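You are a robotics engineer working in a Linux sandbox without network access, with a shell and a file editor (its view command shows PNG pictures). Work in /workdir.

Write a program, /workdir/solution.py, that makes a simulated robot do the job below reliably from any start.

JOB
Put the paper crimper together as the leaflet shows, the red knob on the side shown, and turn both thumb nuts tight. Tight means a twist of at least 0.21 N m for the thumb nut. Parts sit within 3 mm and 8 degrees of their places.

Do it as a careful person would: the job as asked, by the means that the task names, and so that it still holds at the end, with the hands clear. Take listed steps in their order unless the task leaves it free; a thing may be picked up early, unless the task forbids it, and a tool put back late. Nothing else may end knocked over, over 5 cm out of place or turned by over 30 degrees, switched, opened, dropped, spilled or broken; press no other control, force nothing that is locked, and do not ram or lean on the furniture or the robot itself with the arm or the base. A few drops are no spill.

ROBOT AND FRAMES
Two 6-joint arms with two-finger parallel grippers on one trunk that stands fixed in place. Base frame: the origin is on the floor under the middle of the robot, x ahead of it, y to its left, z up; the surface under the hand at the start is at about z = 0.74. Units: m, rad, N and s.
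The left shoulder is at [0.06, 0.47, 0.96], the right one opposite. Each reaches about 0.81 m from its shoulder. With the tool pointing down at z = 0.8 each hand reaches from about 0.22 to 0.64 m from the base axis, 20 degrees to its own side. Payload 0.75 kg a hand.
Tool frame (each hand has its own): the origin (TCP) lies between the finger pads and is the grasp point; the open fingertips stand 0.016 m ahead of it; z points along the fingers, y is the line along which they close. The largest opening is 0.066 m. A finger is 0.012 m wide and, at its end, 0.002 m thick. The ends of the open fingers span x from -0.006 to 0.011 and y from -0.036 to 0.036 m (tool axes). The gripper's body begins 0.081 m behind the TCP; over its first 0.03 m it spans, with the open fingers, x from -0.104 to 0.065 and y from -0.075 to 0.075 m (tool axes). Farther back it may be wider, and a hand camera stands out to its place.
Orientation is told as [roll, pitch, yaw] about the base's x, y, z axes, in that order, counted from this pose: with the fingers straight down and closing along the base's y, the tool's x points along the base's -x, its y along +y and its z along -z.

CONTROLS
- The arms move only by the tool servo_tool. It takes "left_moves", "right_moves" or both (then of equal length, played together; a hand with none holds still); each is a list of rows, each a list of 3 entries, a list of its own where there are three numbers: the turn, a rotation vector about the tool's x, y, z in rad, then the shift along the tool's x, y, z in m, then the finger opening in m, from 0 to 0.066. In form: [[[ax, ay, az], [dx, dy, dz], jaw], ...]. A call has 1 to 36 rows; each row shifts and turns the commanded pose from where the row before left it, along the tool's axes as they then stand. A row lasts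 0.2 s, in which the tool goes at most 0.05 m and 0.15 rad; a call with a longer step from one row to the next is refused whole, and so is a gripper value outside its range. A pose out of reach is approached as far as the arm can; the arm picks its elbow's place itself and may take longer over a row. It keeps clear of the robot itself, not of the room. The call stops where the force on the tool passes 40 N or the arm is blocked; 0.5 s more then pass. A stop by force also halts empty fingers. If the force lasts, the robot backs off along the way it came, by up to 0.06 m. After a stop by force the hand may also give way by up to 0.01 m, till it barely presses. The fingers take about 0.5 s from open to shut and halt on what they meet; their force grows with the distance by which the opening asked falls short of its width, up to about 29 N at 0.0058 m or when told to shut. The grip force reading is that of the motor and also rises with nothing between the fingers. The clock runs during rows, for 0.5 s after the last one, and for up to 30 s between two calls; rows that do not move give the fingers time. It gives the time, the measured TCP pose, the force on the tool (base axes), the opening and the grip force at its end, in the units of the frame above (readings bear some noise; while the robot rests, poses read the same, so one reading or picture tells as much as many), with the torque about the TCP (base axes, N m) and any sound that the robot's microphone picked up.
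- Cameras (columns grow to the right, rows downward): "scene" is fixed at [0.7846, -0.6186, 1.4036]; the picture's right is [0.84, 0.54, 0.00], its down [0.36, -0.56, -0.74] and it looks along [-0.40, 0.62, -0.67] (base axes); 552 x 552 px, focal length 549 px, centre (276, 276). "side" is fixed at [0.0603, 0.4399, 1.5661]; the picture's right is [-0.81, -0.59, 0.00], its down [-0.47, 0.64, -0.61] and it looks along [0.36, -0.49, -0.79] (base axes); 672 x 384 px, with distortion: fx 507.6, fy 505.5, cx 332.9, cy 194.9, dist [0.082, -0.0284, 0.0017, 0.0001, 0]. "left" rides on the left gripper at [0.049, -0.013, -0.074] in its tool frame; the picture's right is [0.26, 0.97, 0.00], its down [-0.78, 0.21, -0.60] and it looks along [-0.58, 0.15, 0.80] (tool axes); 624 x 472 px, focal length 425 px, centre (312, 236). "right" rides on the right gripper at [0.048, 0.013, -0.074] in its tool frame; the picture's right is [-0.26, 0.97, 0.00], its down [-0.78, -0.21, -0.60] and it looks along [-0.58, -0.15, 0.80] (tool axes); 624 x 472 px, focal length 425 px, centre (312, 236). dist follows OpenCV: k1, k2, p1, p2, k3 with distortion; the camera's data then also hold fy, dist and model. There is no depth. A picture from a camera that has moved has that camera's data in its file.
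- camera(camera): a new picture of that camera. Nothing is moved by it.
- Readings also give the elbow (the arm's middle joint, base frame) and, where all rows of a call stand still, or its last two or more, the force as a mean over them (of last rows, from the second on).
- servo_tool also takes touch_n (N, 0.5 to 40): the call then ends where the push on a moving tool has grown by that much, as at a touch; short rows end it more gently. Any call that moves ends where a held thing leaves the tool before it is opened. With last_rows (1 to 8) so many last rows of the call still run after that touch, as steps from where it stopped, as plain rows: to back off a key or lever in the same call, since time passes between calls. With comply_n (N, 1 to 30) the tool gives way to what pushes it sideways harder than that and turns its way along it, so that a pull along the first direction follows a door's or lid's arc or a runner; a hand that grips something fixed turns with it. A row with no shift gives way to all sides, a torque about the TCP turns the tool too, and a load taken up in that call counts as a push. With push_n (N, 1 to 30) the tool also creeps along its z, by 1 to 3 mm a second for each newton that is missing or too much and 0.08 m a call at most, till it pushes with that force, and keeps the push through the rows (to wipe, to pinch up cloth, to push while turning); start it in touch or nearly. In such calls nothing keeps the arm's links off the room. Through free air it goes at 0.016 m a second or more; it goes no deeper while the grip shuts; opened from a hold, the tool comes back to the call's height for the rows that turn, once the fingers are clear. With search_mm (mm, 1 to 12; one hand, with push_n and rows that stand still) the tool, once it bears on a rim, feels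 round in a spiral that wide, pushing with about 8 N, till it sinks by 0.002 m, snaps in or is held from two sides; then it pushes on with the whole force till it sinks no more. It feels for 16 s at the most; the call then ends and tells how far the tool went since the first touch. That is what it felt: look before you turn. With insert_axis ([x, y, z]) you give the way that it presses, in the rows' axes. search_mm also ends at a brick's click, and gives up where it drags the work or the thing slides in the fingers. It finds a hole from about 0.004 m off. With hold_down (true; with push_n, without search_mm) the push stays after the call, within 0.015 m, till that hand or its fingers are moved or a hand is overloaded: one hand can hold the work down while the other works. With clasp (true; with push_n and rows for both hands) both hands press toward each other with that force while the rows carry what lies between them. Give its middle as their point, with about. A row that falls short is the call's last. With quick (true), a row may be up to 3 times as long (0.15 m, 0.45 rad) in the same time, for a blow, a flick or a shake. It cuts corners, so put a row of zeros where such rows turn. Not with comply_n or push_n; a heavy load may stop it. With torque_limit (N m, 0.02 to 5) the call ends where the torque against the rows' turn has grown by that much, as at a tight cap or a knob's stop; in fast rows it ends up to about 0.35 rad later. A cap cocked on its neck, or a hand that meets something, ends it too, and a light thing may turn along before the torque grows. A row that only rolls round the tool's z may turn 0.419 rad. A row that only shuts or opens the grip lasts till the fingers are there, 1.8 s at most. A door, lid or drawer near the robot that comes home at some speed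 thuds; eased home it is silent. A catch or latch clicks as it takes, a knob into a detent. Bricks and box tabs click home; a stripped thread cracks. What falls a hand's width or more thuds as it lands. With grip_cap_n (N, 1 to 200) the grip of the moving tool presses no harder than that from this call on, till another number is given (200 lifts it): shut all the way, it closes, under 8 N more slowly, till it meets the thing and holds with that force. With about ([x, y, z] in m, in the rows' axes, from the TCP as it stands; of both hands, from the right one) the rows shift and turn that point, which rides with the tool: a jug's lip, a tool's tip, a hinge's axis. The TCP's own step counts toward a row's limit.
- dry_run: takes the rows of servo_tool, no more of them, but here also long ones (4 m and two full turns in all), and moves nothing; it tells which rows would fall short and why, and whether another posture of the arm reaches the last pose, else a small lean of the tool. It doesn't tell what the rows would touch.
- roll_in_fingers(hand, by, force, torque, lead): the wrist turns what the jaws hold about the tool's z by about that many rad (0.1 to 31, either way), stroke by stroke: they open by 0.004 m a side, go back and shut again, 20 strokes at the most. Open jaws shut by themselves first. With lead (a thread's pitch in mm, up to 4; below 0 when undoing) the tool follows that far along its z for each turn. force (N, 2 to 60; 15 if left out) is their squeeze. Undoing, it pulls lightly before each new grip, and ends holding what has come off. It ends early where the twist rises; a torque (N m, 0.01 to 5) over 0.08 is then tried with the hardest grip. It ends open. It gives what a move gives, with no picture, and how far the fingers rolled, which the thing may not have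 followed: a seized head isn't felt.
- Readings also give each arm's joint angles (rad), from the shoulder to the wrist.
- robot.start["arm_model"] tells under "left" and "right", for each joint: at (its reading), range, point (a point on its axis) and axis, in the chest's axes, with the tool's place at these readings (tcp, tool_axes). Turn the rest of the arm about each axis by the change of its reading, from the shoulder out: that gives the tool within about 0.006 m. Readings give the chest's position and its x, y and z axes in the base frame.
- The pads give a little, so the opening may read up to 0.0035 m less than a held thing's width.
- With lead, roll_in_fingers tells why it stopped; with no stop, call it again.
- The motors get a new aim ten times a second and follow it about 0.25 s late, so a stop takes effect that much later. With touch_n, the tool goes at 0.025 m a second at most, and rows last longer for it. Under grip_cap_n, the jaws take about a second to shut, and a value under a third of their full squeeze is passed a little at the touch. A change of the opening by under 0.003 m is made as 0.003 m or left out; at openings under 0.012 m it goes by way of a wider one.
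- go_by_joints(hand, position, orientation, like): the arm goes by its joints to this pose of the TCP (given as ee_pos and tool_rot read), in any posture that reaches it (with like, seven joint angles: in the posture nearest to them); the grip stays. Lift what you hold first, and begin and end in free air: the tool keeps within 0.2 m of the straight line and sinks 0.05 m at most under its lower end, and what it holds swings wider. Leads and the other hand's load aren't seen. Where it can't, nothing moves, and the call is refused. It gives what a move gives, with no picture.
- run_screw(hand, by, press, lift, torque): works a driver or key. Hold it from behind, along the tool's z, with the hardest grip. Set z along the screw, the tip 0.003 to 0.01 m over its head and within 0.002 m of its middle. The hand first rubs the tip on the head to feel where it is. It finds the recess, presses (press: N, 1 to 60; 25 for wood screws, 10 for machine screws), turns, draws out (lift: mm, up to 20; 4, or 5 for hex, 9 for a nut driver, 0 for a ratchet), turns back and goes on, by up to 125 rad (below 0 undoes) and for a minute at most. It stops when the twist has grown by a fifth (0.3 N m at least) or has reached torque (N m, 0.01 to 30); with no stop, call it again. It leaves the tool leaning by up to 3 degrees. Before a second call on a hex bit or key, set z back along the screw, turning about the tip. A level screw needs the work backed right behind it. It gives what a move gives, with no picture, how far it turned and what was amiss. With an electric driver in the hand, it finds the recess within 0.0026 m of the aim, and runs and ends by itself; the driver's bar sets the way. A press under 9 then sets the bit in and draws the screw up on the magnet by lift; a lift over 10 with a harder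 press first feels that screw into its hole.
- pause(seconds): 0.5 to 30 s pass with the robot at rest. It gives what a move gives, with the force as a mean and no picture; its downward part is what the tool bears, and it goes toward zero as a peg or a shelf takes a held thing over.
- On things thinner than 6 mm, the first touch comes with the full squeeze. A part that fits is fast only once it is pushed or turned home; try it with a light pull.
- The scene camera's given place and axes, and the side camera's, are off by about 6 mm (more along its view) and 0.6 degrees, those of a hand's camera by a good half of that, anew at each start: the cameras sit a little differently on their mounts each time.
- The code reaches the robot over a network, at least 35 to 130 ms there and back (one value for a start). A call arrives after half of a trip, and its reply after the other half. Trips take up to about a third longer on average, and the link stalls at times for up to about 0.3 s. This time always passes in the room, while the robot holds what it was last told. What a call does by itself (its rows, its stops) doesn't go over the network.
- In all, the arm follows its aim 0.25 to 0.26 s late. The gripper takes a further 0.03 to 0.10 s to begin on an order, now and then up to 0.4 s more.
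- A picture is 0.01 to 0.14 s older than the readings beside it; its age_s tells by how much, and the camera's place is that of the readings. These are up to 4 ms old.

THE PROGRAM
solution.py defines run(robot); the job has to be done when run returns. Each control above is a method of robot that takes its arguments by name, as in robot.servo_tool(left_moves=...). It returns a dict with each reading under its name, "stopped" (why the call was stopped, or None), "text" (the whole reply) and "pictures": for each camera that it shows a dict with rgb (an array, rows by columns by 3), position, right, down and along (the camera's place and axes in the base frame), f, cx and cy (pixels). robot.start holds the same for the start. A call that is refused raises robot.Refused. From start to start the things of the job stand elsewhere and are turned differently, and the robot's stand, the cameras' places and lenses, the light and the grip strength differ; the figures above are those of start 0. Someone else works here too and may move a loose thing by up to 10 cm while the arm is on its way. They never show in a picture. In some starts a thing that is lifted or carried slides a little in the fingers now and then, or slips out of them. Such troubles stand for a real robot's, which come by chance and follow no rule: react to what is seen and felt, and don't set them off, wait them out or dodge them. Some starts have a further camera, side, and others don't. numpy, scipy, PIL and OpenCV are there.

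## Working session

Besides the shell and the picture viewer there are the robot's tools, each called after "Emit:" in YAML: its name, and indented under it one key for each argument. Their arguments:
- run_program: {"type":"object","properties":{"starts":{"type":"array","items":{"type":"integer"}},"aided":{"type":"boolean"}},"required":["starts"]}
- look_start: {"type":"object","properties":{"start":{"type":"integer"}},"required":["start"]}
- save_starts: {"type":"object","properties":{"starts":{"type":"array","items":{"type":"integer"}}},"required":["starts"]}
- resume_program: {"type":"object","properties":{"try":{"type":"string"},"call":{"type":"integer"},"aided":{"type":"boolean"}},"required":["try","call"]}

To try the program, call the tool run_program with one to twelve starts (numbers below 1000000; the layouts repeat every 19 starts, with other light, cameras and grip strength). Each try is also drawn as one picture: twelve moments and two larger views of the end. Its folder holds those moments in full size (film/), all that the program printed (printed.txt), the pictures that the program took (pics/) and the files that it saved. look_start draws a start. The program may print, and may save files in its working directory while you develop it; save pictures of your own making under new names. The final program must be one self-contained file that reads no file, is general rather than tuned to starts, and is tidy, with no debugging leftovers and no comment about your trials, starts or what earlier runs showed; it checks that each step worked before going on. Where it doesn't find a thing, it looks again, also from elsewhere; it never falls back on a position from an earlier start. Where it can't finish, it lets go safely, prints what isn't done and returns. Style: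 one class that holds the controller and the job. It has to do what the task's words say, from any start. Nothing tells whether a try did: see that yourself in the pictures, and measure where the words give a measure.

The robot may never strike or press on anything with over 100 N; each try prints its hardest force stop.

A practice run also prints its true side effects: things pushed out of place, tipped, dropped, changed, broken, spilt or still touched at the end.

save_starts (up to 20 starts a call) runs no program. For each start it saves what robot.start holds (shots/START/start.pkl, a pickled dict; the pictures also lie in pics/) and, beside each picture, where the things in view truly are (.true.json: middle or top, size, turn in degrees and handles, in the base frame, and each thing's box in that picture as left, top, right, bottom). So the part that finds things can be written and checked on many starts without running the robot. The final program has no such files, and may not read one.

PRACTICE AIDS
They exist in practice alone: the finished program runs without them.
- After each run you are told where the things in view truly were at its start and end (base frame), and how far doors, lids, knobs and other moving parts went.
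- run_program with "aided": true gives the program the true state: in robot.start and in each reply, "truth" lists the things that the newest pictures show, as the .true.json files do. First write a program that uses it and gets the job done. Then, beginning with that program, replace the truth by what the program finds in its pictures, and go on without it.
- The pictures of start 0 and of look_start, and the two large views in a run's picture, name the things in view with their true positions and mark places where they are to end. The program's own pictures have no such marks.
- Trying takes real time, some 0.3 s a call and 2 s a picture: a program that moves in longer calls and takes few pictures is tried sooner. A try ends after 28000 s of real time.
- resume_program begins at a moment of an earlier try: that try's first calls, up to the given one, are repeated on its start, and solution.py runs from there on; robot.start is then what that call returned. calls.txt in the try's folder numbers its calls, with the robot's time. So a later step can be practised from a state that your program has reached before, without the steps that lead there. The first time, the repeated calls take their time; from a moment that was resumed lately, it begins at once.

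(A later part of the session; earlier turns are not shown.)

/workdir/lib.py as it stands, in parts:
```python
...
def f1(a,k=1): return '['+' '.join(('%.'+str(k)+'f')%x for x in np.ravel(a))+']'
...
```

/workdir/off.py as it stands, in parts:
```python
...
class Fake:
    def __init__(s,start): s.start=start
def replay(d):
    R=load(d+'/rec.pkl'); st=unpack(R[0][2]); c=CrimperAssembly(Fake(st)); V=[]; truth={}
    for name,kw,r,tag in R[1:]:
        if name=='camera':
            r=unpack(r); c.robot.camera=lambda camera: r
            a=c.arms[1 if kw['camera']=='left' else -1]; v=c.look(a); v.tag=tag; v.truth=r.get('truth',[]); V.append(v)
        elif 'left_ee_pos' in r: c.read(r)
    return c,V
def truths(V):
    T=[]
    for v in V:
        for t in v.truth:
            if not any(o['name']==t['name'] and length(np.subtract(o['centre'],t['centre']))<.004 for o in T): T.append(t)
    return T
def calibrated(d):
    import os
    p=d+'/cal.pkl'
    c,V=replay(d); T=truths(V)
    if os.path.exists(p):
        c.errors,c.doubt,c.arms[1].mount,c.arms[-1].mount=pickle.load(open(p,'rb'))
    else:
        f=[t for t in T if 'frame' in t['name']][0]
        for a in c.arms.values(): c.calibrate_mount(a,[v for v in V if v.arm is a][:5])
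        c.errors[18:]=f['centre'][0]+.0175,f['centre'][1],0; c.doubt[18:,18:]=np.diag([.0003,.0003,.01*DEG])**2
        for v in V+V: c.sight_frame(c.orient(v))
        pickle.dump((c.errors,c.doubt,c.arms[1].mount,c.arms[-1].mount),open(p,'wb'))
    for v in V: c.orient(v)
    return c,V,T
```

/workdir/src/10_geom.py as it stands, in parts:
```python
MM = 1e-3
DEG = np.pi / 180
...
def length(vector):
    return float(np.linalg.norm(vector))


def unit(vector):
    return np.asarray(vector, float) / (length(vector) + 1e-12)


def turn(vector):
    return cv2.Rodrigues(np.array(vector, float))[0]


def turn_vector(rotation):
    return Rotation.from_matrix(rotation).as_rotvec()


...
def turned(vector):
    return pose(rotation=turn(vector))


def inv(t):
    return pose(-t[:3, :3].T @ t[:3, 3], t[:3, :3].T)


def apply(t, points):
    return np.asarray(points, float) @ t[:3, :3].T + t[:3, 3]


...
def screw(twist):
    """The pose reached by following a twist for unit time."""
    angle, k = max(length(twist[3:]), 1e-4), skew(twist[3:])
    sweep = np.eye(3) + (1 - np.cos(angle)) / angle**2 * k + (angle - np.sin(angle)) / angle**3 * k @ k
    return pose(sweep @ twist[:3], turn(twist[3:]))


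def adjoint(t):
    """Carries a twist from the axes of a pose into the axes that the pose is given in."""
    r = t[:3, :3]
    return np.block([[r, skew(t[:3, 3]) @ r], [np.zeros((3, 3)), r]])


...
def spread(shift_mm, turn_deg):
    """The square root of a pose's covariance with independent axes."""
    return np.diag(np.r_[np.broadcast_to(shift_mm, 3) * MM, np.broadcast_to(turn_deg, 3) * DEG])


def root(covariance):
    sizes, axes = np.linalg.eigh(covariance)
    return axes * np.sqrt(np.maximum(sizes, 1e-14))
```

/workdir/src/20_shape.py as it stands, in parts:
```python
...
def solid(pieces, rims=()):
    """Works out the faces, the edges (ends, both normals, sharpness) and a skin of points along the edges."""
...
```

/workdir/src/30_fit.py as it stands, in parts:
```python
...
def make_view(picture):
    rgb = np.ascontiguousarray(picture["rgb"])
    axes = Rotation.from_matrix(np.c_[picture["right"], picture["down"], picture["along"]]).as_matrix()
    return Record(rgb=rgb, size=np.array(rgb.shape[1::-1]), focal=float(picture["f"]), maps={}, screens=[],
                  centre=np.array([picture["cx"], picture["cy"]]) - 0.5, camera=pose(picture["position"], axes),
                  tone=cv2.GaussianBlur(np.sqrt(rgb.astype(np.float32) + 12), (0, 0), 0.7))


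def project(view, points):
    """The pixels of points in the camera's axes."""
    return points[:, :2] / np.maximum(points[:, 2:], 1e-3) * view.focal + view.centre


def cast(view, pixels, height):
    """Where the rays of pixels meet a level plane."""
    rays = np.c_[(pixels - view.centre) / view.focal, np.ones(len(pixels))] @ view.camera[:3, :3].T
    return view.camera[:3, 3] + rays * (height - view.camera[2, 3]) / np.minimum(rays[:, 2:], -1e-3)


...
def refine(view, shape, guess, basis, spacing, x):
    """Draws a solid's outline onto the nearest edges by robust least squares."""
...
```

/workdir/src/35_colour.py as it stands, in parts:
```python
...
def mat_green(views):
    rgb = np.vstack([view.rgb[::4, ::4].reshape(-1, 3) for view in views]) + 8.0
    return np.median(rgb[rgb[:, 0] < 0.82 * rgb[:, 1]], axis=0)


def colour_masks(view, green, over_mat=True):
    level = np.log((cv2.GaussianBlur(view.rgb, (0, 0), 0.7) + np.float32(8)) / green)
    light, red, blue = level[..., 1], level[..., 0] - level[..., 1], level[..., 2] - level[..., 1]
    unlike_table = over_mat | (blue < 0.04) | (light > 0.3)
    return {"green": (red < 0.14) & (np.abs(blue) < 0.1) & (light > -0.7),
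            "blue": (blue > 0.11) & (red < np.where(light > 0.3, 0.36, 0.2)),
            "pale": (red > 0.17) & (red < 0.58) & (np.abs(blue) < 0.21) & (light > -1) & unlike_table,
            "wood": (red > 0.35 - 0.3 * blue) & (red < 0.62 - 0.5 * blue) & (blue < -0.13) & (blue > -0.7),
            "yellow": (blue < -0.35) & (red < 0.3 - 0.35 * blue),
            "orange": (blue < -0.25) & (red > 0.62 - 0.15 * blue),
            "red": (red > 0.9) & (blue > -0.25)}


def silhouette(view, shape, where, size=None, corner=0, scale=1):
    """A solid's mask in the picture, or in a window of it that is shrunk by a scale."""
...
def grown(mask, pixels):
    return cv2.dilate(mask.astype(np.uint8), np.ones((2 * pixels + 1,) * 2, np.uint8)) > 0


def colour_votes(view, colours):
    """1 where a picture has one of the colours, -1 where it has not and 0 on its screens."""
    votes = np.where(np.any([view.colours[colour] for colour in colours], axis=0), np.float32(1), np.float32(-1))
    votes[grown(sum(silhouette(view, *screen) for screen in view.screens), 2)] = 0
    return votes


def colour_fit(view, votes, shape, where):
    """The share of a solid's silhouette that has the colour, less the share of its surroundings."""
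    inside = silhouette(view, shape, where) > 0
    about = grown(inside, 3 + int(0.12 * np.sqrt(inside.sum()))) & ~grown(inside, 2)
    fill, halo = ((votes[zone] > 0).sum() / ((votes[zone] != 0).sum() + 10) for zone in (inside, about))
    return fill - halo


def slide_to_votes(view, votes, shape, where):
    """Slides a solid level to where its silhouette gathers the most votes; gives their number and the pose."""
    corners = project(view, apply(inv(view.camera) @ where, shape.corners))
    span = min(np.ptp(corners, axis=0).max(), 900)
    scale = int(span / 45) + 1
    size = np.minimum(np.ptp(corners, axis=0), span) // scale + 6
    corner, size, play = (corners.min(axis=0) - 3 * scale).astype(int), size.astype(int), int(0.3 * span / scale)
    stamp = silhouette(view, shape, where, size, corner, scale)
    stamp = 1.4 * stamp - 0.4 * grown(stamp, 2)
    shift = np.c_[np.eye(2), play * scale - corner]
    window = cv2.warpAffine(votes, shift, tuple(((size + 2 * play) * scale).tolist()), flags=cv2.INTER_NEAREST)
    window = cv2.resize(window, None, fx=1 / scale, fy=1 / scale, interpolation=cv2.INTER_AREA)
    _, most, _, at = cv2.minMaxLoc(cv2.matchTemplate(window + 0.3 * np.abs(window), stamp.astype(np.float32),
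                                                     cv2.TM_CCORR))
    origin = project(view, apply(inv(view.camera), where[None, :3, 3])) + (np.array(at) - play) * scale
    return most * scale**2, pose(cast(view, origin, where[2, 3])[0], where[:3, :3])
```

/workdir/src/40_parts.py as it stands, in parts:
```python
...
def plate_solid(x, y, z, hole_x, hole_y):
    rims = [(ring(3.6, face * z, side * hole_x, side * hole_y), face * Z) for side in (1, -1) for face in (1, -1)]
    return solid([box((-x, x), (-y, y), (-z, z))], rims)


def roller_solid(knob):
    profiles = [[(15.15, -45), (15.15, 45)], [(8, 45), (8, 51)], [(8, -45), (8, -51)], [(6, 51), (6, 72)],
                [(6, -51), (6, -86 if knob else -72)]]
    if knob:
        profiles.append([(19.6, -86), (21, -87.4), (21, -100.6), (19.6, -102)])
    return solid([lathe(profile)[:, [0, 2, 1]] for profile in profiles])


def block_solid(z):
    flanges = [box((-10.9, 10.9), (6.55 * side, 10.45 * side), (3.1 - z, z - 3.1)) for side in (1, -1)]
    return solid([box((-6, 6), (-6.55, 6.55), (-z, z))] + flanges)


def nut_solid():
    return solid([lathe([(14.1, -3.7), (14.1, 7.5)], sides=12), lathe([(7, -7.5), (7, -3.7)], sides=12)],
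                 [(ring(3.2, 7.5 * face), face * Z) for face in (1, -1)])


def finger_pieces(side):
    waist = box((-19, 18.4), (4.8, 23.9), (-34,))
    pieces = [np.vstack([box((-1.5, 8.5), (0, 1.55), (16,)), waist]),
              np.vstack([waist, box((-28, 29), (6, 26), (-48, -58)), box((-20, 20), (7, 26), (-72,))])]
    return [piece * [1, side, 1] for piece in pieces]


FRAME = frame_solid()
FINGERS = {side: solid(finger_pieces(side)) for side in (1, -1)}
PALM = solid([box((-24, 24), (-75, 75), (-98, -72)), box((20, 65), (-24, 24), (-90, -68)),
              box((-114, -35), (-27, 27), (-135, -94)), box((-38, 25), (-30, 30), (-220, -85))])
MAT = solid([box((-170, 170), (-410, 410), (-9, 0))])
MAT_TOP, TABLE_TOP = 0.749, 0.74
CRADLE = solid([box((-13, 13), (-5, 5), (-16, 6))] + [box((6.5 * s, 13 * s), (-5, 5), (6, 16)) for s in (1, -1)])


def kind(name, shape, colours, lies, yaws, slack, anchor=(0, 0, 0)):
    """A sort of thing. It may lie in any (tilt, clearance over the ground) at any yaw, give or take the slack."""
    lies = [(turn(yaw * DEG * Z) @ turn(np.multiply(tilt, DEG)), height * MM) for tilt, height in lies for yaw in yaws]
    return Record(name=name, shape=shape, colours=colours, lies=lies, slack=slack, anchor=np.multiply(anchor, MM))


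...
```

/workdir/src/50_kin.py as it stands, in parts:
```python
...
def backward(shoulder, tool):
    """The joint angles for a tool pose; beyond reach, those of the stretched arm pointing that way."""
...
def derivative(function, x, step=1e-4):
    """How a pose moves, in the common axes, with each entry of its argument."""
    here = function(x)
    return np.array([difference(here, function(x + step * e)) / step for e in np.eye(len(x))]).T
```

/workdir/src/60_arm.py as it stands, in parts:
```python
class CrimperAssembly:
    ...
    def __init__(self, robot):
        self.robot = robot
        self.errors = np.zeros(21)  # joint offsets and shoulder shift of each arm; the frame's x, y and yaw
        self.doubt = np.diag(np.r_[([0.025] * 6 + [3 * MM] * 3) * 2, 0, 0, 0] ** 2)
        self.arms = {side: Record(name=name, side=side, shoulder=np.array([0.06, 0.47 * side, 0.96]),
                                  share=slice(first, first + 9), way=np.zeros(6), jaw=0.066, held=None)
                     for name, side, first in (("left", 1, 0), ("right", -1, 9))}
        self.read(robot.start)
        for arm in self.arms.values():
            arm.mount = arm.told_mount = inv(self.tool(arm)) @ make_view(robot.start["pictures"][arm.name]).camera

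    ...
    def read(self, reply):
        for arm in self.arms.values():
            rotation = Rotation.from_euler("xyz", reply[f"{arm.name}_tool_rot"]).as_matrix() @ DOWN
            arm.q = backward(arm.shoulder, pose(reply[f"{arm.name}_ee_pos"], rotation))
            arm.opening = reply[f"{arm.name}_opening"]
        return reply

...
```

```bash
cd /workdir
python - <<'E'
s=open('/workdir/src/40_parts.py').read()
a=s.index("def kind(")
s=s[:a]+'''def sort_of(name, shape, colours, lies, yaws, slack, anchor=(0, 0, 0), **more):
    """A sort of thing. It may lie with any (tilt, clearance over the ground) at any yaw, give or take the slack.

    The anchor is the middle of its first colour.
    """
    lies = [(turn(yaw * DEG * Z) @ turn(np.multiply(tilt, DEG)), height * MM) for tilt, height in lies for yaw in yaws]
    return Record(name=name, shape=shape, colours=colours, lies=lies, slack=slack, anchor=np.multiply(anchor, MM),
                  **more)


def grips(axis, point, width, depth, leans, skews=(0,), pinch=3.5):
    """Tool poses in a part's axes that close along an axis, with the fingertips a depth past a point."""
    return [Record(width=width * MM, skew=abs(skew_) * DEG,
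                   tool=pose(np.multiply(point, MM), turn(lean * DEG * axis) @ np.c_[np.cross(way, -Z), way, -Z])
                   @ turned(skew_ * DEG * X) @ pose(np.array([-pinch, 0, depth - 16]) * MM))
            for way in (axis, -axis) for lean in leans for skew_ in skews]


def turns(axis, count):
    return [turned(2 * np.pi * k / count * axis) for k in range(count)]


def roller_sort(name, knob, colours, lies, yaws, anchor):
    return sort_of(name, roller_solid(knob), colours, lies, yaws, spread(3, (2, 0, 3)), anchor,
                   grips=grips(X, (0, 0, 0), 30.3, 7, (0, -8, 8)),
                   twins=[a @ b for a in turns(Y, 45) for b in turns(Z, 1 if knob else 2)])


def plate_sort(name, colour, x, *sizes):
    return sort_of(name, plate_solid(x, *sizes), [colour], [(FLAT, 6)], range(0, 180, 10), spread(3, 4),
                   grips=grips(X, (0, 0, 0), 2 * x, 5, range(-20, 21, 5), (0, -5, 5, -10, 10)), twins=turns(Z, 2))


def block_sort(name, colour, z):
    leans = range(-180, 180, 5)
    return sort_of(name, block_solid(z), [colour], [(FLAT, 0), ((0, 90, 0), 0), ((90, 0, 0), 0)], range(0, 180, 15),
                   spread(1.2, 6), grips=grips(Y, (0, 0, 0), 20.9, 1.5, leans),
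                   spare_grips=grips(X, (0, 8.5, 0), 21.8, 4, leans) + grips(X, (0, -8.5, 0), 21.8, 4, leans),
                   twins=[a @ b for a in turns(X, 2) for b in turns(Z, 2)])


FLAT = (0, 0, 0)
STAND = sort_of("frame", FRAME, ["blue"], [(FLAT, 0)], range(0, 360, 12), spread(6, (3, 3, 5)), (-10, 0, 25))
REST = sort_of("cradle", CRADLE, ["wood"], [(FLAT, 0)], [0], spread(1.5, 1))
KNOB_ROLLER = roller_sort("knob roller", True, ["red", "pale"], [(FLAT, 7), ((-2.5, 0, 0), 0)], range(0, 360, 8),
                          (0, -94, 0))
PLAIN_ROLLER = roller_sort("plain roller", False, ["pale"], [(FLAT, 13), (FLAT, 0)], range(0, 180, 8), (0, 0, 0))
BRIDGE = plate_sort("bridge", "yellow", 26, 70, 4.5, -17, 58)
FEED_PLATE = plate_sort("feed plate", "wood", 20.9, 45, 4.8, 0, 30)
BRASS = block_sort("brass block", "yellow", 9.25)
NYLON = block_sort("nylon block", "pale", 7.8)
NUT = sort_of("thumb nut", nut_solid(), ["orange"], [(FLAT, 0)], [0], spread(1.5, (2, 2, 10)),
              grips=grips(Y, (0, 0, 0), 27.3, 2.5, [0], pinch=0), twins=turns(Z, 12))

# The leaflet's steps: the sort of part, the side of the hand, the part's seat in the frame and the height at
# which it first meets a pin, a slot or a stud (mm).
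LEAFLET = [(FEED_PLATE, 1, (-54, 0, 45.9), 55.9), (KNOB_ROLLER, -1, (0, 0, 40), 102),
           (BRASS, 1, (0, 58, 55.3), 103.3), (BRASS, -1, (0, -58, 55.3), 103.3), (PLAIN_ROLLER, -1, (0, 0, 70.6), 102),
           (NYLON, 1, (0, 58, 84.4), 101.8), (NYLON, -1, (0, -58, 84.4), 101.8), (BRIDGE, 1, (0, 0, 98.5), 121.5),
           (NUT, 1, (-17, 58, 110.5), 124.5), (NUT, -1, (17, -58, 110.5), 124.5)]


'''
open('/workdir/src/40_parts.py','w').write(s)

s=open('/workdir/src/60_arm.py').read()
s=s.replace('''        self.read(robot.start)
''','''        self.parts = [Record(sort=sort, arm=self.arms[side], seat=pose(np.multiply(seat, MM)), entry=entry * MM,
                             pose=None, seated=False) for sort, side, seat, entry in LEAFLET]
        self.cradles, self.mat = [], None
        self.read(robot.start)
''')
open('/workdir/src/60_arm.py','w').write(s)

s=open('/workdir/src/35_colour.py').read()
a=s.index("def colour_fit"); b=s.index("def slide_to_votes")
s=s[:a]+'''def rated_fit(view, votes, shape, guess, slack):
    """A fit, also rated by how far the colour fills the silhouette and no more, and by how much of it is shown."""
    found = fit(view, shape, guess, slack, spacing=2.0)
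    inside = silhouette(view, shape, found.pose) > 0
    about = grown(inside, 3 + int(0.12 * np.sqrt(inside.sum()))) & ~grown(inside, 2)
    found.fill, halo = ((votes[zone] > 0).sum() / ((votes[zone] != 0).sum() + 10) for zone in (inside, about))
    pixels = project(view, apply(inv(view.camera) @ found.pose, shape.skin))
    u, v = pixels[((pixels >= 0) & (pixels < view.size)).all(axis=1)].astype(int).T
    found.shown = np.count_nonzero(votes[v, u]) / len(pixels)
    found.good = found.match > 0.5 and found.fill - halo > 0.6
    found.merit += found.fill - halo + 0.4 * found.shown
    return found


'''+s[b:]
open('/workdir/src/35_colour.py','w').write(s)
E
cat > src/70_see.py <<'E'

    # Calibrating the cameras and the arms

    def snap(self, arm):
        view = make_view(self.robot.camera(camera=arm.name)["pictures"][arm.name])
        arm.q = view.q = backward(arm.shoulder, view.camera @ inv(arm.told_mount))
        view.arm, view.opening = arm, arm.opening
        return view

    def orient(self, view, things=()):
        """Gives a view the best known pose of its camera, with the fingers and other things as screens."""
        view.tool = self.tool(view.arm, view.q)
        view.camera = view.tool @ view.arm.mount
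        view.screens = hand_solids(view.tool, view.opening)[1:] + list(things)
        return view

    def look(self, arm):
        return self.tint(self.orient(self.snap(arm)))

    def tint(self, view):
        over_mat = self.mat is not None and silhouette(view, Record(pieces=[box(*self.mat.T, [MAT_TOP])]), np.eye(4)) > 0
        view.colours = colour_masks(view, view.arm.green, over_mat)
        return view

    def calibrate_camera(self, arm, views):
        """Finds the camera's cast, and from its pictures of the open fingers where it truly sits on the hand."""
        fingers = solid([piece + side * views[0].opening / 2 / MM * Y for side in (1, -1)
                         for piece in finger_pieces(side)])
        twists = []
        for view in views:
            view.camera, view.screens = arm.told_mount, []
            twists.append(fit(view, fingers, np.eye(4), adjoint(arm.told_mount) @ spread(4.5, 0.3), tries=6).twist)
        arm.mount, arm.green = screw(-np.median(twists, axis=0)) @ arm.told_mount, mat_green(views)

    def frame(self, errors=None):
        x, y, yaw = (self.errors if errors is None else errors)[18:]
        return pose((x, y, MAT_TOP), turn(yaw * Z))

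    def loosen_frame(self, shift, angle):
        self.doubt[18:, 18:] += np.diag([shift, shift, angle]) ** 2

    def sight_frame(self, view, near=None):
        """Fits the frame in a view, if given near a pose, and lets the fit correct the arm's errors and its place."""
        def seen(errors):
            return inv(self.tool(view.arm, view.q, errors) @ view.arm.mount) @ self.frame(errors)

        back, doubt, share = inv(seen(self.errors)), self.doubt.copy(), view.arm.share
        doubt[share, share] += np.diag(self.DRIFT**2)
        slopes = derivative(lambda errors: back @ seen(errors), self.errors)
        expected = slopes @ doubt @ slopes.T
        basis = root(expected)
        if near is None:
            found = fit(view, FRAME, self.frame(), basis, tries=5)
        else:
            start = np.linalg.solve(basis, unscrew(inv(self.frame()) @ near))
            found = refine(view, FRAME, self.frame(), basis, 3.0, start)
        if found.match < 0.55 or found.count < 80:
            return None
        gain = doubt @ slopes.T @ np.linalg.inv(expected)
        self.errors = self.errors + gain @ found.twist
        self.doubt = doubt - gain @ (expected - found.doubt) @ gain.T
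        return found

    def find_frame(self, views):
        """Finds the frame by its colour in the best of one hand's views, then sights it in all of them."""
        finds = [(found, view) for view in views for found in self.search(self.tint(self.orient(view)), STAND, 0.4)]
        if not finds:
            return False
        found, best = max(finds, key=lambda pair: pair[0].merit)
        if not self.doubt[18:, 18:].any():
            self.errors[18:] = *found.pose[:2, 3], np.arctan2(found.pose[1, 0], found.pose[0, 0])
            self.loosen_frame(0.1, 0.5)
        if not self.sight_frame(best, found.pose):
            return False
        for view in views:
            self.sight_frame(self.orient(view))
        return True
E
cat > src/75_find.py <<'E'

    # Finding the parts

    def map_mat(self, views):
        """Takes the mat's extent from where its green lies in the views."""
        pixels = (np.argwhere(shrunk(self.tint(self.orient(view)).colours["green"], 1).T) for view in views)
        points = np.vstack([cast(view, green, MAT_TOP) for view, green in zip(views, pixels)])
        cells = np.histogram2d(*points.T[:2], bins=(500, 1000), range=((0, 1), (-1, 1)))[0] > 0
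        stats = cv2.connectedComponentsWithStats(np.uint8(grown(shrunk(cells, 2), 2)))[2][1:]
        y, x, width, depth, _ = stats[stats[:, 4].argmax()]
        self.mat = np.array([[x, y], [x + depth, y + width]]) * 2 * MM - [0, 1]

    def inside_mat(self, points):
        """How far points are inside the mat's edge, seen from above."""
        if self.mat is None:
            return np.ones(points.shape[:-1])
        return np.minimum(points[..., :2] - self.mat[0], self.mat[1] - points[..., :2]).min(axis=-1)

    def height(self, shape, where):
        """How far a solid is above the mat or the table."""
        points = apply(where, shape.skin)
        return (points[:, 2] - np.where(self.inside_mat(points) > 0, MAT_TOP, TABLE_TOP)).min()

    def things(self, but=None):
        """The (solid, pose) of everything on the table."""
        parts = [(part.sort.shape, self.frame() @ part.seat if part.seated else part.pose) for part in self.parts
                 if part is not but and (part.seated or part.pose is not None)]
        return [(FRAME, self.frame())] + parts + [(CRADLE, where) for where in self.cradles]

    def lies(self, sort, place):
        """The ways in which a thing may lie at a place; a block may also lean on the mat's edge."""
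        if sort not in (BRASS, NYLON) or abs(self.inside_mat(place)) > 0.02:
            return sort.lies
        inward = [self.inside_mat(place + MM * way) - self.inside_mat(place - MM * way) for way in (X, Y, Z)]
        axis = unit(np.cross(inward, Z))
        return [(turn(tilt * DEG * axis) @ rotation, 0) for rotation, _ in sort.lies for tilt in (0, 20, 38)]

    def search(self, view, sort, shown=0.6):
        """The things of a sort of which a view shows at least a share."""
        votes, finds = colour_votes(view, sort.colours), []
        blobs = grown(shrunk(view.colours[sort.colours[0]] & (votes > 0), 1), 1)
        _, _, stats, middles = cv2.connectedComponentsWithStats(np.uint8(blobs))
        for area, middle in zip(stats[1:, 4], middles[1:]):
            place = cast(view, middle[None], MAT_TOP + 0.015)[0]
            sizes = np.sort(np.ptp(sort.shape.corners, axis=0)) * view.focal / length(place - view.camera[:3, 3])
            if not 0.25 * sizes[0] * sizes[1] < area < 4 * sizes[1] * sizes[2] or self.inside_mat(place) < -0.045:
                continue
            guesses = []
            for rotation, clearance in self.lies(sort, place):
                where = pose(place, rotation)
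                for _ in range(2):
                    level = apply(where, sort.anchor)[2] - self.height(sort.shape, where) + clearance
                    where = pose(cast(view, middle[None], level)[0] - rotation @ sort.anchor, rotation)
                guesses.append(slide_to_votes(view, votes, sort.shape, where))
            guesses.sort(key=lambda guess: -guess[0])
            fits = [rated_fit(view, votes, sort.shape, where, sort.slack) for _, where in guesses[:6]]
            finds.append(max(fits, key=lambda found: found.merit))
        return [found for found in finds if found.good and found.shown > shown]

    def distinct(self, views, sort, count):
        """The poses of the best few things of a sort that the views show beside those already known."""
        finds, poses = [], []
        for view in views:
            finds += self.search(self.tint(self.orient(view, self.things())), sort)
        for found in sorted(finds, key=lambda found: -found.merit):
            if all(gap(sort.shape, found.pose, sort.shape, other) > -MM for other in poses):
                poses.append(found.pose)
        return poses[:count]

    def spot_parts(self, views):
        """Looks in views for the parts whose place is not known; of a pair, the left hand gets the left one."""
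        for sort in (KNOB_ROLLER, PLAIN_ROLLER, BRIDGE, FEED_PLATE, NUT, BRASS, NYLON):
            lost = [part for part in self.parts if part.sort is sort and part.pose is None and not part.seated]
            if lost:
                for part, where in zip(lost, sorted(self.distinct(views, sort, len(lost)), key=lambda p: -p[1, 3])):
                    part.pose = where
E
python - <<'E'
s=open('/workdir/src/10_geom.py').read()
s=s.replace('''def adjoint(t):''','''def unscrew(t):
    """The twist that leads to a pose."""
    spin = turn_vector(t[:3, :3])
    sweep = np.array([screw(np.r_[axis, spin])[:3, 3] for axis in (X, Y, Z)]).T
    return np.r_[np.linalg.solve(sweep, t[:3, 3]), spin]


def adjoint(t):''')
open('/workdir/src/10_geom.py','w').write(s)
s=open('/workdir/src/35_colour.py').read()
s=s.replace('''def colour_votes''','''def shrunk(mask, pixels):
    return ~grown(~mask, pixels)


def colour_votes''')
s=s.replace("def colour_masks(view, green, over_mat=True)","def colour_masks(view, green, over_mat)")
open('/workdir/src/35_colour.py','w').write(s)
s=open('/workdir/src/40_parts.py').read()
s=s.replace('''MAT = solid([box((-170, 170), (-410, 410), (-9, 0))])\n''','')
s=s.replace('''def sort_of(''','''def hand_solids(tool, opening):
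    return [(PALM, tool)] + [(FINGERS[side], tool @ pose(side * opening / 2 * Y)) for side in (1, -1)]


def sort_of(''').replace("(6, 16)) for s in (1, -1)])\n","(6, 16)) for s in (1, -1)])\n")
open('/workdir/src/40_parts.py','w').write(s)
s=open('/workdir/src/60_arm.py').read()
s=s.replace('''
    def __init__''','''    # How far an arm's errors (joint offsets, shoulder shift) may stray from one picture to the next.
    DRIFT = np.array([0.8e-3] * 6 + [0.35 * MM] * 3)

    def __init__''')
open('/workdir/src/60_arm.py','w').write(s)
E
python - <<'E'
s=open('/workdir/off.py').read()
s=s.replace("v=c.look(a)","v=c.snap(a)")
s=s[:s.index("def calibrated")]
s+='''KEY={'knob roller':'knob','plain roller':'plain','bridge':'bridge','feed plate':'feed','thumb nut':'nut','brass block':'brass','nylon block':'nylon'}
'''
open('/workdir/off.py','w').write(s)
E
cat > t.py <<'E'
from off import *
for n in sys.argv[1:]:
    d='runs/013_start'+n
    c,V=replay(d); T=truths(V); t0=time.time()
    S=[v for v in V if v.tag=='survey']
    for a in c.arms.values():
        vs=[v for v in S if v.arm is a]; c.calibrate_camera(a,vs)
        if not c.find_frame(vs): print('NO FRAME')
    c.map_mat(S); t1=time.time(); c.spot_parts(S); c.cradles=c.distinct(S,REST,4)
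    f=[t for t in T if 'frame' in t['name']][0]['centre']; W=pose([f[0]+.0175,f[1],.749])@inv(c.frame())
    txt=''
    for p in c.parts:
        if p.pose is None: txt+=' %s:LOST'%KEY[p.sort.name]; continue
        x=apply(W@p.pose,(0,-.015*(p.sort is KNOB_ROLLER),0))
        e,t=min(((length(x-t['centre']),t) for t in T if KEY[p.sort.name] in t['name']),key=lambda z:z[0])
        txt+=' %s:%.0f'%(KEY[p.sort.name],e*1000)
        if p.sort in(BRASS,NYLON):
            tl=np.degrees(np.arccos(abs(p.pose[2,2])))
            if t['tilt'] or tl>8: txt+='(%d/%d)'%(tl,t['tilt'])
    print(n,f1((c.errors[18:]-[f[0]+.0175,f[1],0])*1000,0),f1(np.diff(c.mat,axis=0)*1000,0),txt,'cr',len(c.cradles),'%.0f+%.0fs'%(t1-t0,time.time()-t1))
E
./py t.py 1 4 5 6 7 8 > v/o1.txt 2>&1 & ./py t.py 9 10 12 13 17 18 > v/o2.txt 2>&1; wait; cat v/o1.txt v/o2.txt
```

```text
1 [7 5 8] [344 820]  feed:2 knob:1 brass:2 brass:1 plain:27 nylon:2 nylon:1 bridge:3 nut:2 nut:1 cr 1 7+36s
4 [7 -2 -4] [342 820]  feed:2 knob:1 brass:1 brass:1 plain:3 nylon:1 nylon:0 bridge:1 nut:1 nut:1 cr 1 9+24s
5 [-6 9 18] [352 822]  feed:2 knob:1 brass:1 brass:0 plain:2 nylon:1 nylon:0 bridge:3 nut:1 nut:1 cr 4 9+41s
6 [-3 4 13] [346 824]  feed:2 knob:1 brass:2 brass:3 plain:1 nylon:1 nylon:3 bridge:1 nut:1 nut:1 cr 0 8+31s
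7 [-6 1 2] [342 820]  feed:3 knob:4 brass:1 brass:1 plain:2 nylon:4(89/90) nylon:5 bridge:4 nut:0 nut:2 cr 4 6+37s
8 [-2 2 -1] [340 820]  feed:2 knob:3 brass:0 brass:1 plain:4 nylon:3(41/44) nylon:1 bridge:2 nut:1 nut:2 cr 0 6+26s
9 [-2 6 11] [350 826]  feed:3 knob:3 brass:1 brass:1 plain:3 nylon:1 nylon:2 bridge:4 nut:1 nut:3 cr 4 8+45s
10 [2 5 10] [342 824]  feed:3 knob:2 brass:0 brass:2 plain:4 nylon:0 nylon:0 bridge:9 nut:2 nut:2 cr 0 8+31s
12 [5 5 10] [346 822]  feed:3 knob:4 brass:3 brass:1 plain:1 nylon:1 nylon:2 bridge:3 nut:2 nut:7 cr 4 7+31s
13 [-4 2 6] [340 824]  feed:2 knob:3 brass:0 brass:0 plain:1 nylon:1 nylon:1 bridge:1 nut:3 nut:2 cr 0 6+34s
17 [-1 2 4] [342 820]  feed:2 knob:18 brass:2 brass:2 plain:4 nylon:1 nylon:0 bridge:2 nut:2 nut:6 cr 1 6+34s
18 [-8 1 -2] [338 820]  feed:2 knob:2 brass:0(21/22) brass:2 plain:1 nylon:1 nylon:0 bridge:2 nut:1 nut:3 cr 4 8+20s
```

```bash
cd /workdir; python - <<'E'
s=open('/workdir/src/75_find.py').read()
a=s.index("        stats = cv2.connectedComponentsWithStats(np.uint8(grown"); b=s.index("    def height(")
s=s[:a]+'''        patches = cv2.findContours(np.uint8(grown(shrunk(cells, 2), 2)), cv2.RETR_EXTERNAL, cv2.CHAIN_APPROX_NONE)[0]
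        (x, y), size, angle = cv2.minAreaRect(max(patches, key=cv2.contourArea)[:, 0, ::-1] + np.float32(0.5))
        self.mat = Record(pose=pose((2 * MM * x, 2 * MM * y - 1, MAT_TOP), turn(angle * DEG * Z)),
                          half=(np.array(size) + 0.5) * MM)
        self.mat.pieces = [box(*np.outer(self.mat.half, (-1, 1)), [0])]

    def inside_mat(self, points):
        """How far points are inside the mat's edge, seen from above."""
        if self.mat is None:
            return np.ones(points.shape[:-1])
        return (self.mat.half - np.abs(apply(inv(self.mat.pose), points)[..., :2])).min(axis=-1)

'''+s[b:]
s=s.replace('''    def distinct(self, views, sort, count):
        """The poses of the best few things of a sort that the views show beside those already known."""
        finds, poses = [], []
        for view in views:
            finds += self.search(self.tint(self.orient(view, self.things())), sort)
        for found in sorted(finds, key=lambda found: -found.merit):
            if all(gap(sort.shape, found.pose, sort.shape, other) > -MM for other in poses):
                poses.append(found.pose)
        return poses[:count]
''','''    def distinct(self, views, sort, shown=0.6):
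        """The poses, best first, of the things of a sort that the views show beside those already known."""
        finds, poses = [], []
        for view in views:
            finds += self.search(self.tint(self.orient(view, self.things())), sort, shown)
        for found in sorted(finds, key=lambda found: -found.merit):
            if all(length(found.pose[:2, 3] - other[:2, 3]) > 0.016 for other in poses):
                poses.append(found.pose)
        return poses
''')
s=s.replace('''                for part, where in zip(lost, sorted(self.distinct(views, sort, len(lost)), key=lambda p: -p[1, 3])):
                    part.pose = where
''','''                poses = sorted(self.distinct(views, sort)[:len(lost)], key=lambda where: -where[1, 3])
                for part, where in zip(lost, poses):
                    part.pose = where
''')
open('/workdir/src/75_find.py','w').write(s)
s=open('/workdir/src/70_see.py').read()
s=s.replace("silhouette(view, Record(pieces=[box(*self.mat.T, [MAT_TOP])]), np.eye(4)) > 0","silhouette(view, self.mat, self.mat.pose) > 0")
open('/workdir/src/70_see.py','w').write(s)
s=open('/workdir/t.py').read()
s=s.replace("c.distinct(S,REST,4)","c.distinct(S,REST,.3)").replace("f1(np.diff(c.mat,axis=0)*1000,0)","f1(c.mat.half*2000,0)")
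s+="    pickle.dump({k:v for k,v in c.__dict__.items() if k!='robot'},open(d+'/state.pkl','wb'))\n"
open('/workdir/t.py','w').write(s)
E
cp t.py t_find.py
./py t.py 1 4 5 6 7 8 > v/o1.txt 2>&1 & ./py t.py 9 10 12 13 17 18 > v/o2.txt 2>&1; wait; cat v/o1.txt v/o2.txt
```

```text
Traceback (most recent call last):
  File "/workdir/t.py", line 9, in <module>
    c.map_mat(S); t1=time.time(); c.spot_parts(S); c.cradles=c.distinct(S,REST,.3)
    ~~~~~~~~~^^^
  File "/workdir/built.py", line 769, in map_mat
cv2.error: OpenCV(4.12.0) /io/opencv/modules/imgproc/src/convhull.cpp:143: error: (-215:Assertion failed) total >= 0 && (depth == CV_32F || depth == CV_32S) in function 'convexHull'

Traceback (most recent call last):
  File "/workdir/t.py", line 9, in <module>
    c.map_mat(S); t1=time.time(); c.spot_parts(S); c.cradles=c.distinct(S,REST,.3)
    ~~~~~~~~~^^^
  File "/workdir/built.py", line 769, in map_mat
cv2.error: OpenCV(4.12.0) /io/opencv/modules/imgproc/src/convhull.cpp:143: error: (-215:Assertion failed) total >= 0 && (depth == CV_32F || depth == CV_32S) in function 'convexHull'
```

```bash
cd /workdir; sed -i 's/cv2.minAreaRect(max(patches, key=cv2.contourArea)\[:, 0, ::-1\] + np.float32(0.5))/cv2.minAreaRect(np.float32(max(patches, key=cv2.contourArea)[:, 0, ::-1] + 0.5))/' src/75_find.py
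./py t.py 1 4 5 6 7 8 > v/o1.txt 2>&1 & ./py t.py 9 10 12 13 17 18 > v/o2.txt 2>&1; wait; cat v/o1.txt v/o2.txt; wc -l src/*.py | tail -1
```

```text
1 [7 5 8] [340 821]  feed:2 knob:1 brass:2 brass:1 plain:28 nylon:1 nylon:3 bridge:3 nut:1 nut:1 cr 2 7+30s
4 [7 -2 -4] [820 339]  feed:2 knob:1 brass:1 brass:2(18/29) plain:1 nylon:1 nylon:3(32/30) bridge:1 nut:1 nut:1 cr 4 6+18s
5 [-6 9 18] [339 819]  feed:2 knob:2 brass:0 brass:2(87/90) plain:2 nylon:1 nylon:0 bridge:3 nut:1 nut:1 cr 5 7+32s
6 [-3 4 13] [338 822]  feed:2 knob:1 brass:2 brass:3 plain:1 nylon:1 nylon:2 bridge:1 nut:1 nut:1 cr 5 6+19s
7 [-6 1 2] [340 820]  feed:3 knob:4 brass:0 brass:1 plain:2 nylon:4(89/90) nylon:5 bridge:4 nut:0 nut:2 cr 6 6+33s
8 [-2 2 -1] [819 339]  feed:2 knob:3 brass:1 brass:1 plain:4 nylon:1(41/44) nylon:1 bridge:2 nut:1 nut:2 cr 4 6+25s
9 [-2 6 11] [341 823]  feed:3 knob:3 brass:1 brass:1(89/90) plain:3 nylon:5(19/29) nylon:2 bridge:4 nut:1 nut:3 cr 4 8+32s
10 [2 5 10] [338 824]  feed:3 knob:2 brass:0 brass:2 plain:4 nylon:0 nylon:0 bridge:9 nut:2 nut:2 cr 4 6+23s
12 [5 5 10] [340 820]  feed:3 knob:4 brass:3 brass:1 plain:1 nylon:1 nylon:2 bridge:3 nut:2 nut:7 cr 4 6+22s
13 [-4 2 6] [337 822]  feed:2 knob:3 brass:1(20/19) brass:0 plain:1 nylon:1 nylon:1 bridge:1 nut:3 nut:2 cr 5 6+25s
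17 [-1 2 4] [341 818]  feed:2 knob:0 brass:2 brass:3(55/90) plain:4 nylon:0 nylon:1(89/90) bridge:2 nut:2 nut:6 cr 5 6+26s
18 [-8 1 -2] [337 819]  feed:2 knob:2 brass:0(21/22) brass:2 plain:1 nylon:1 nylon:0 bridge:2 nut:1 nut:3 cr 4 6+19s
  838 total
```

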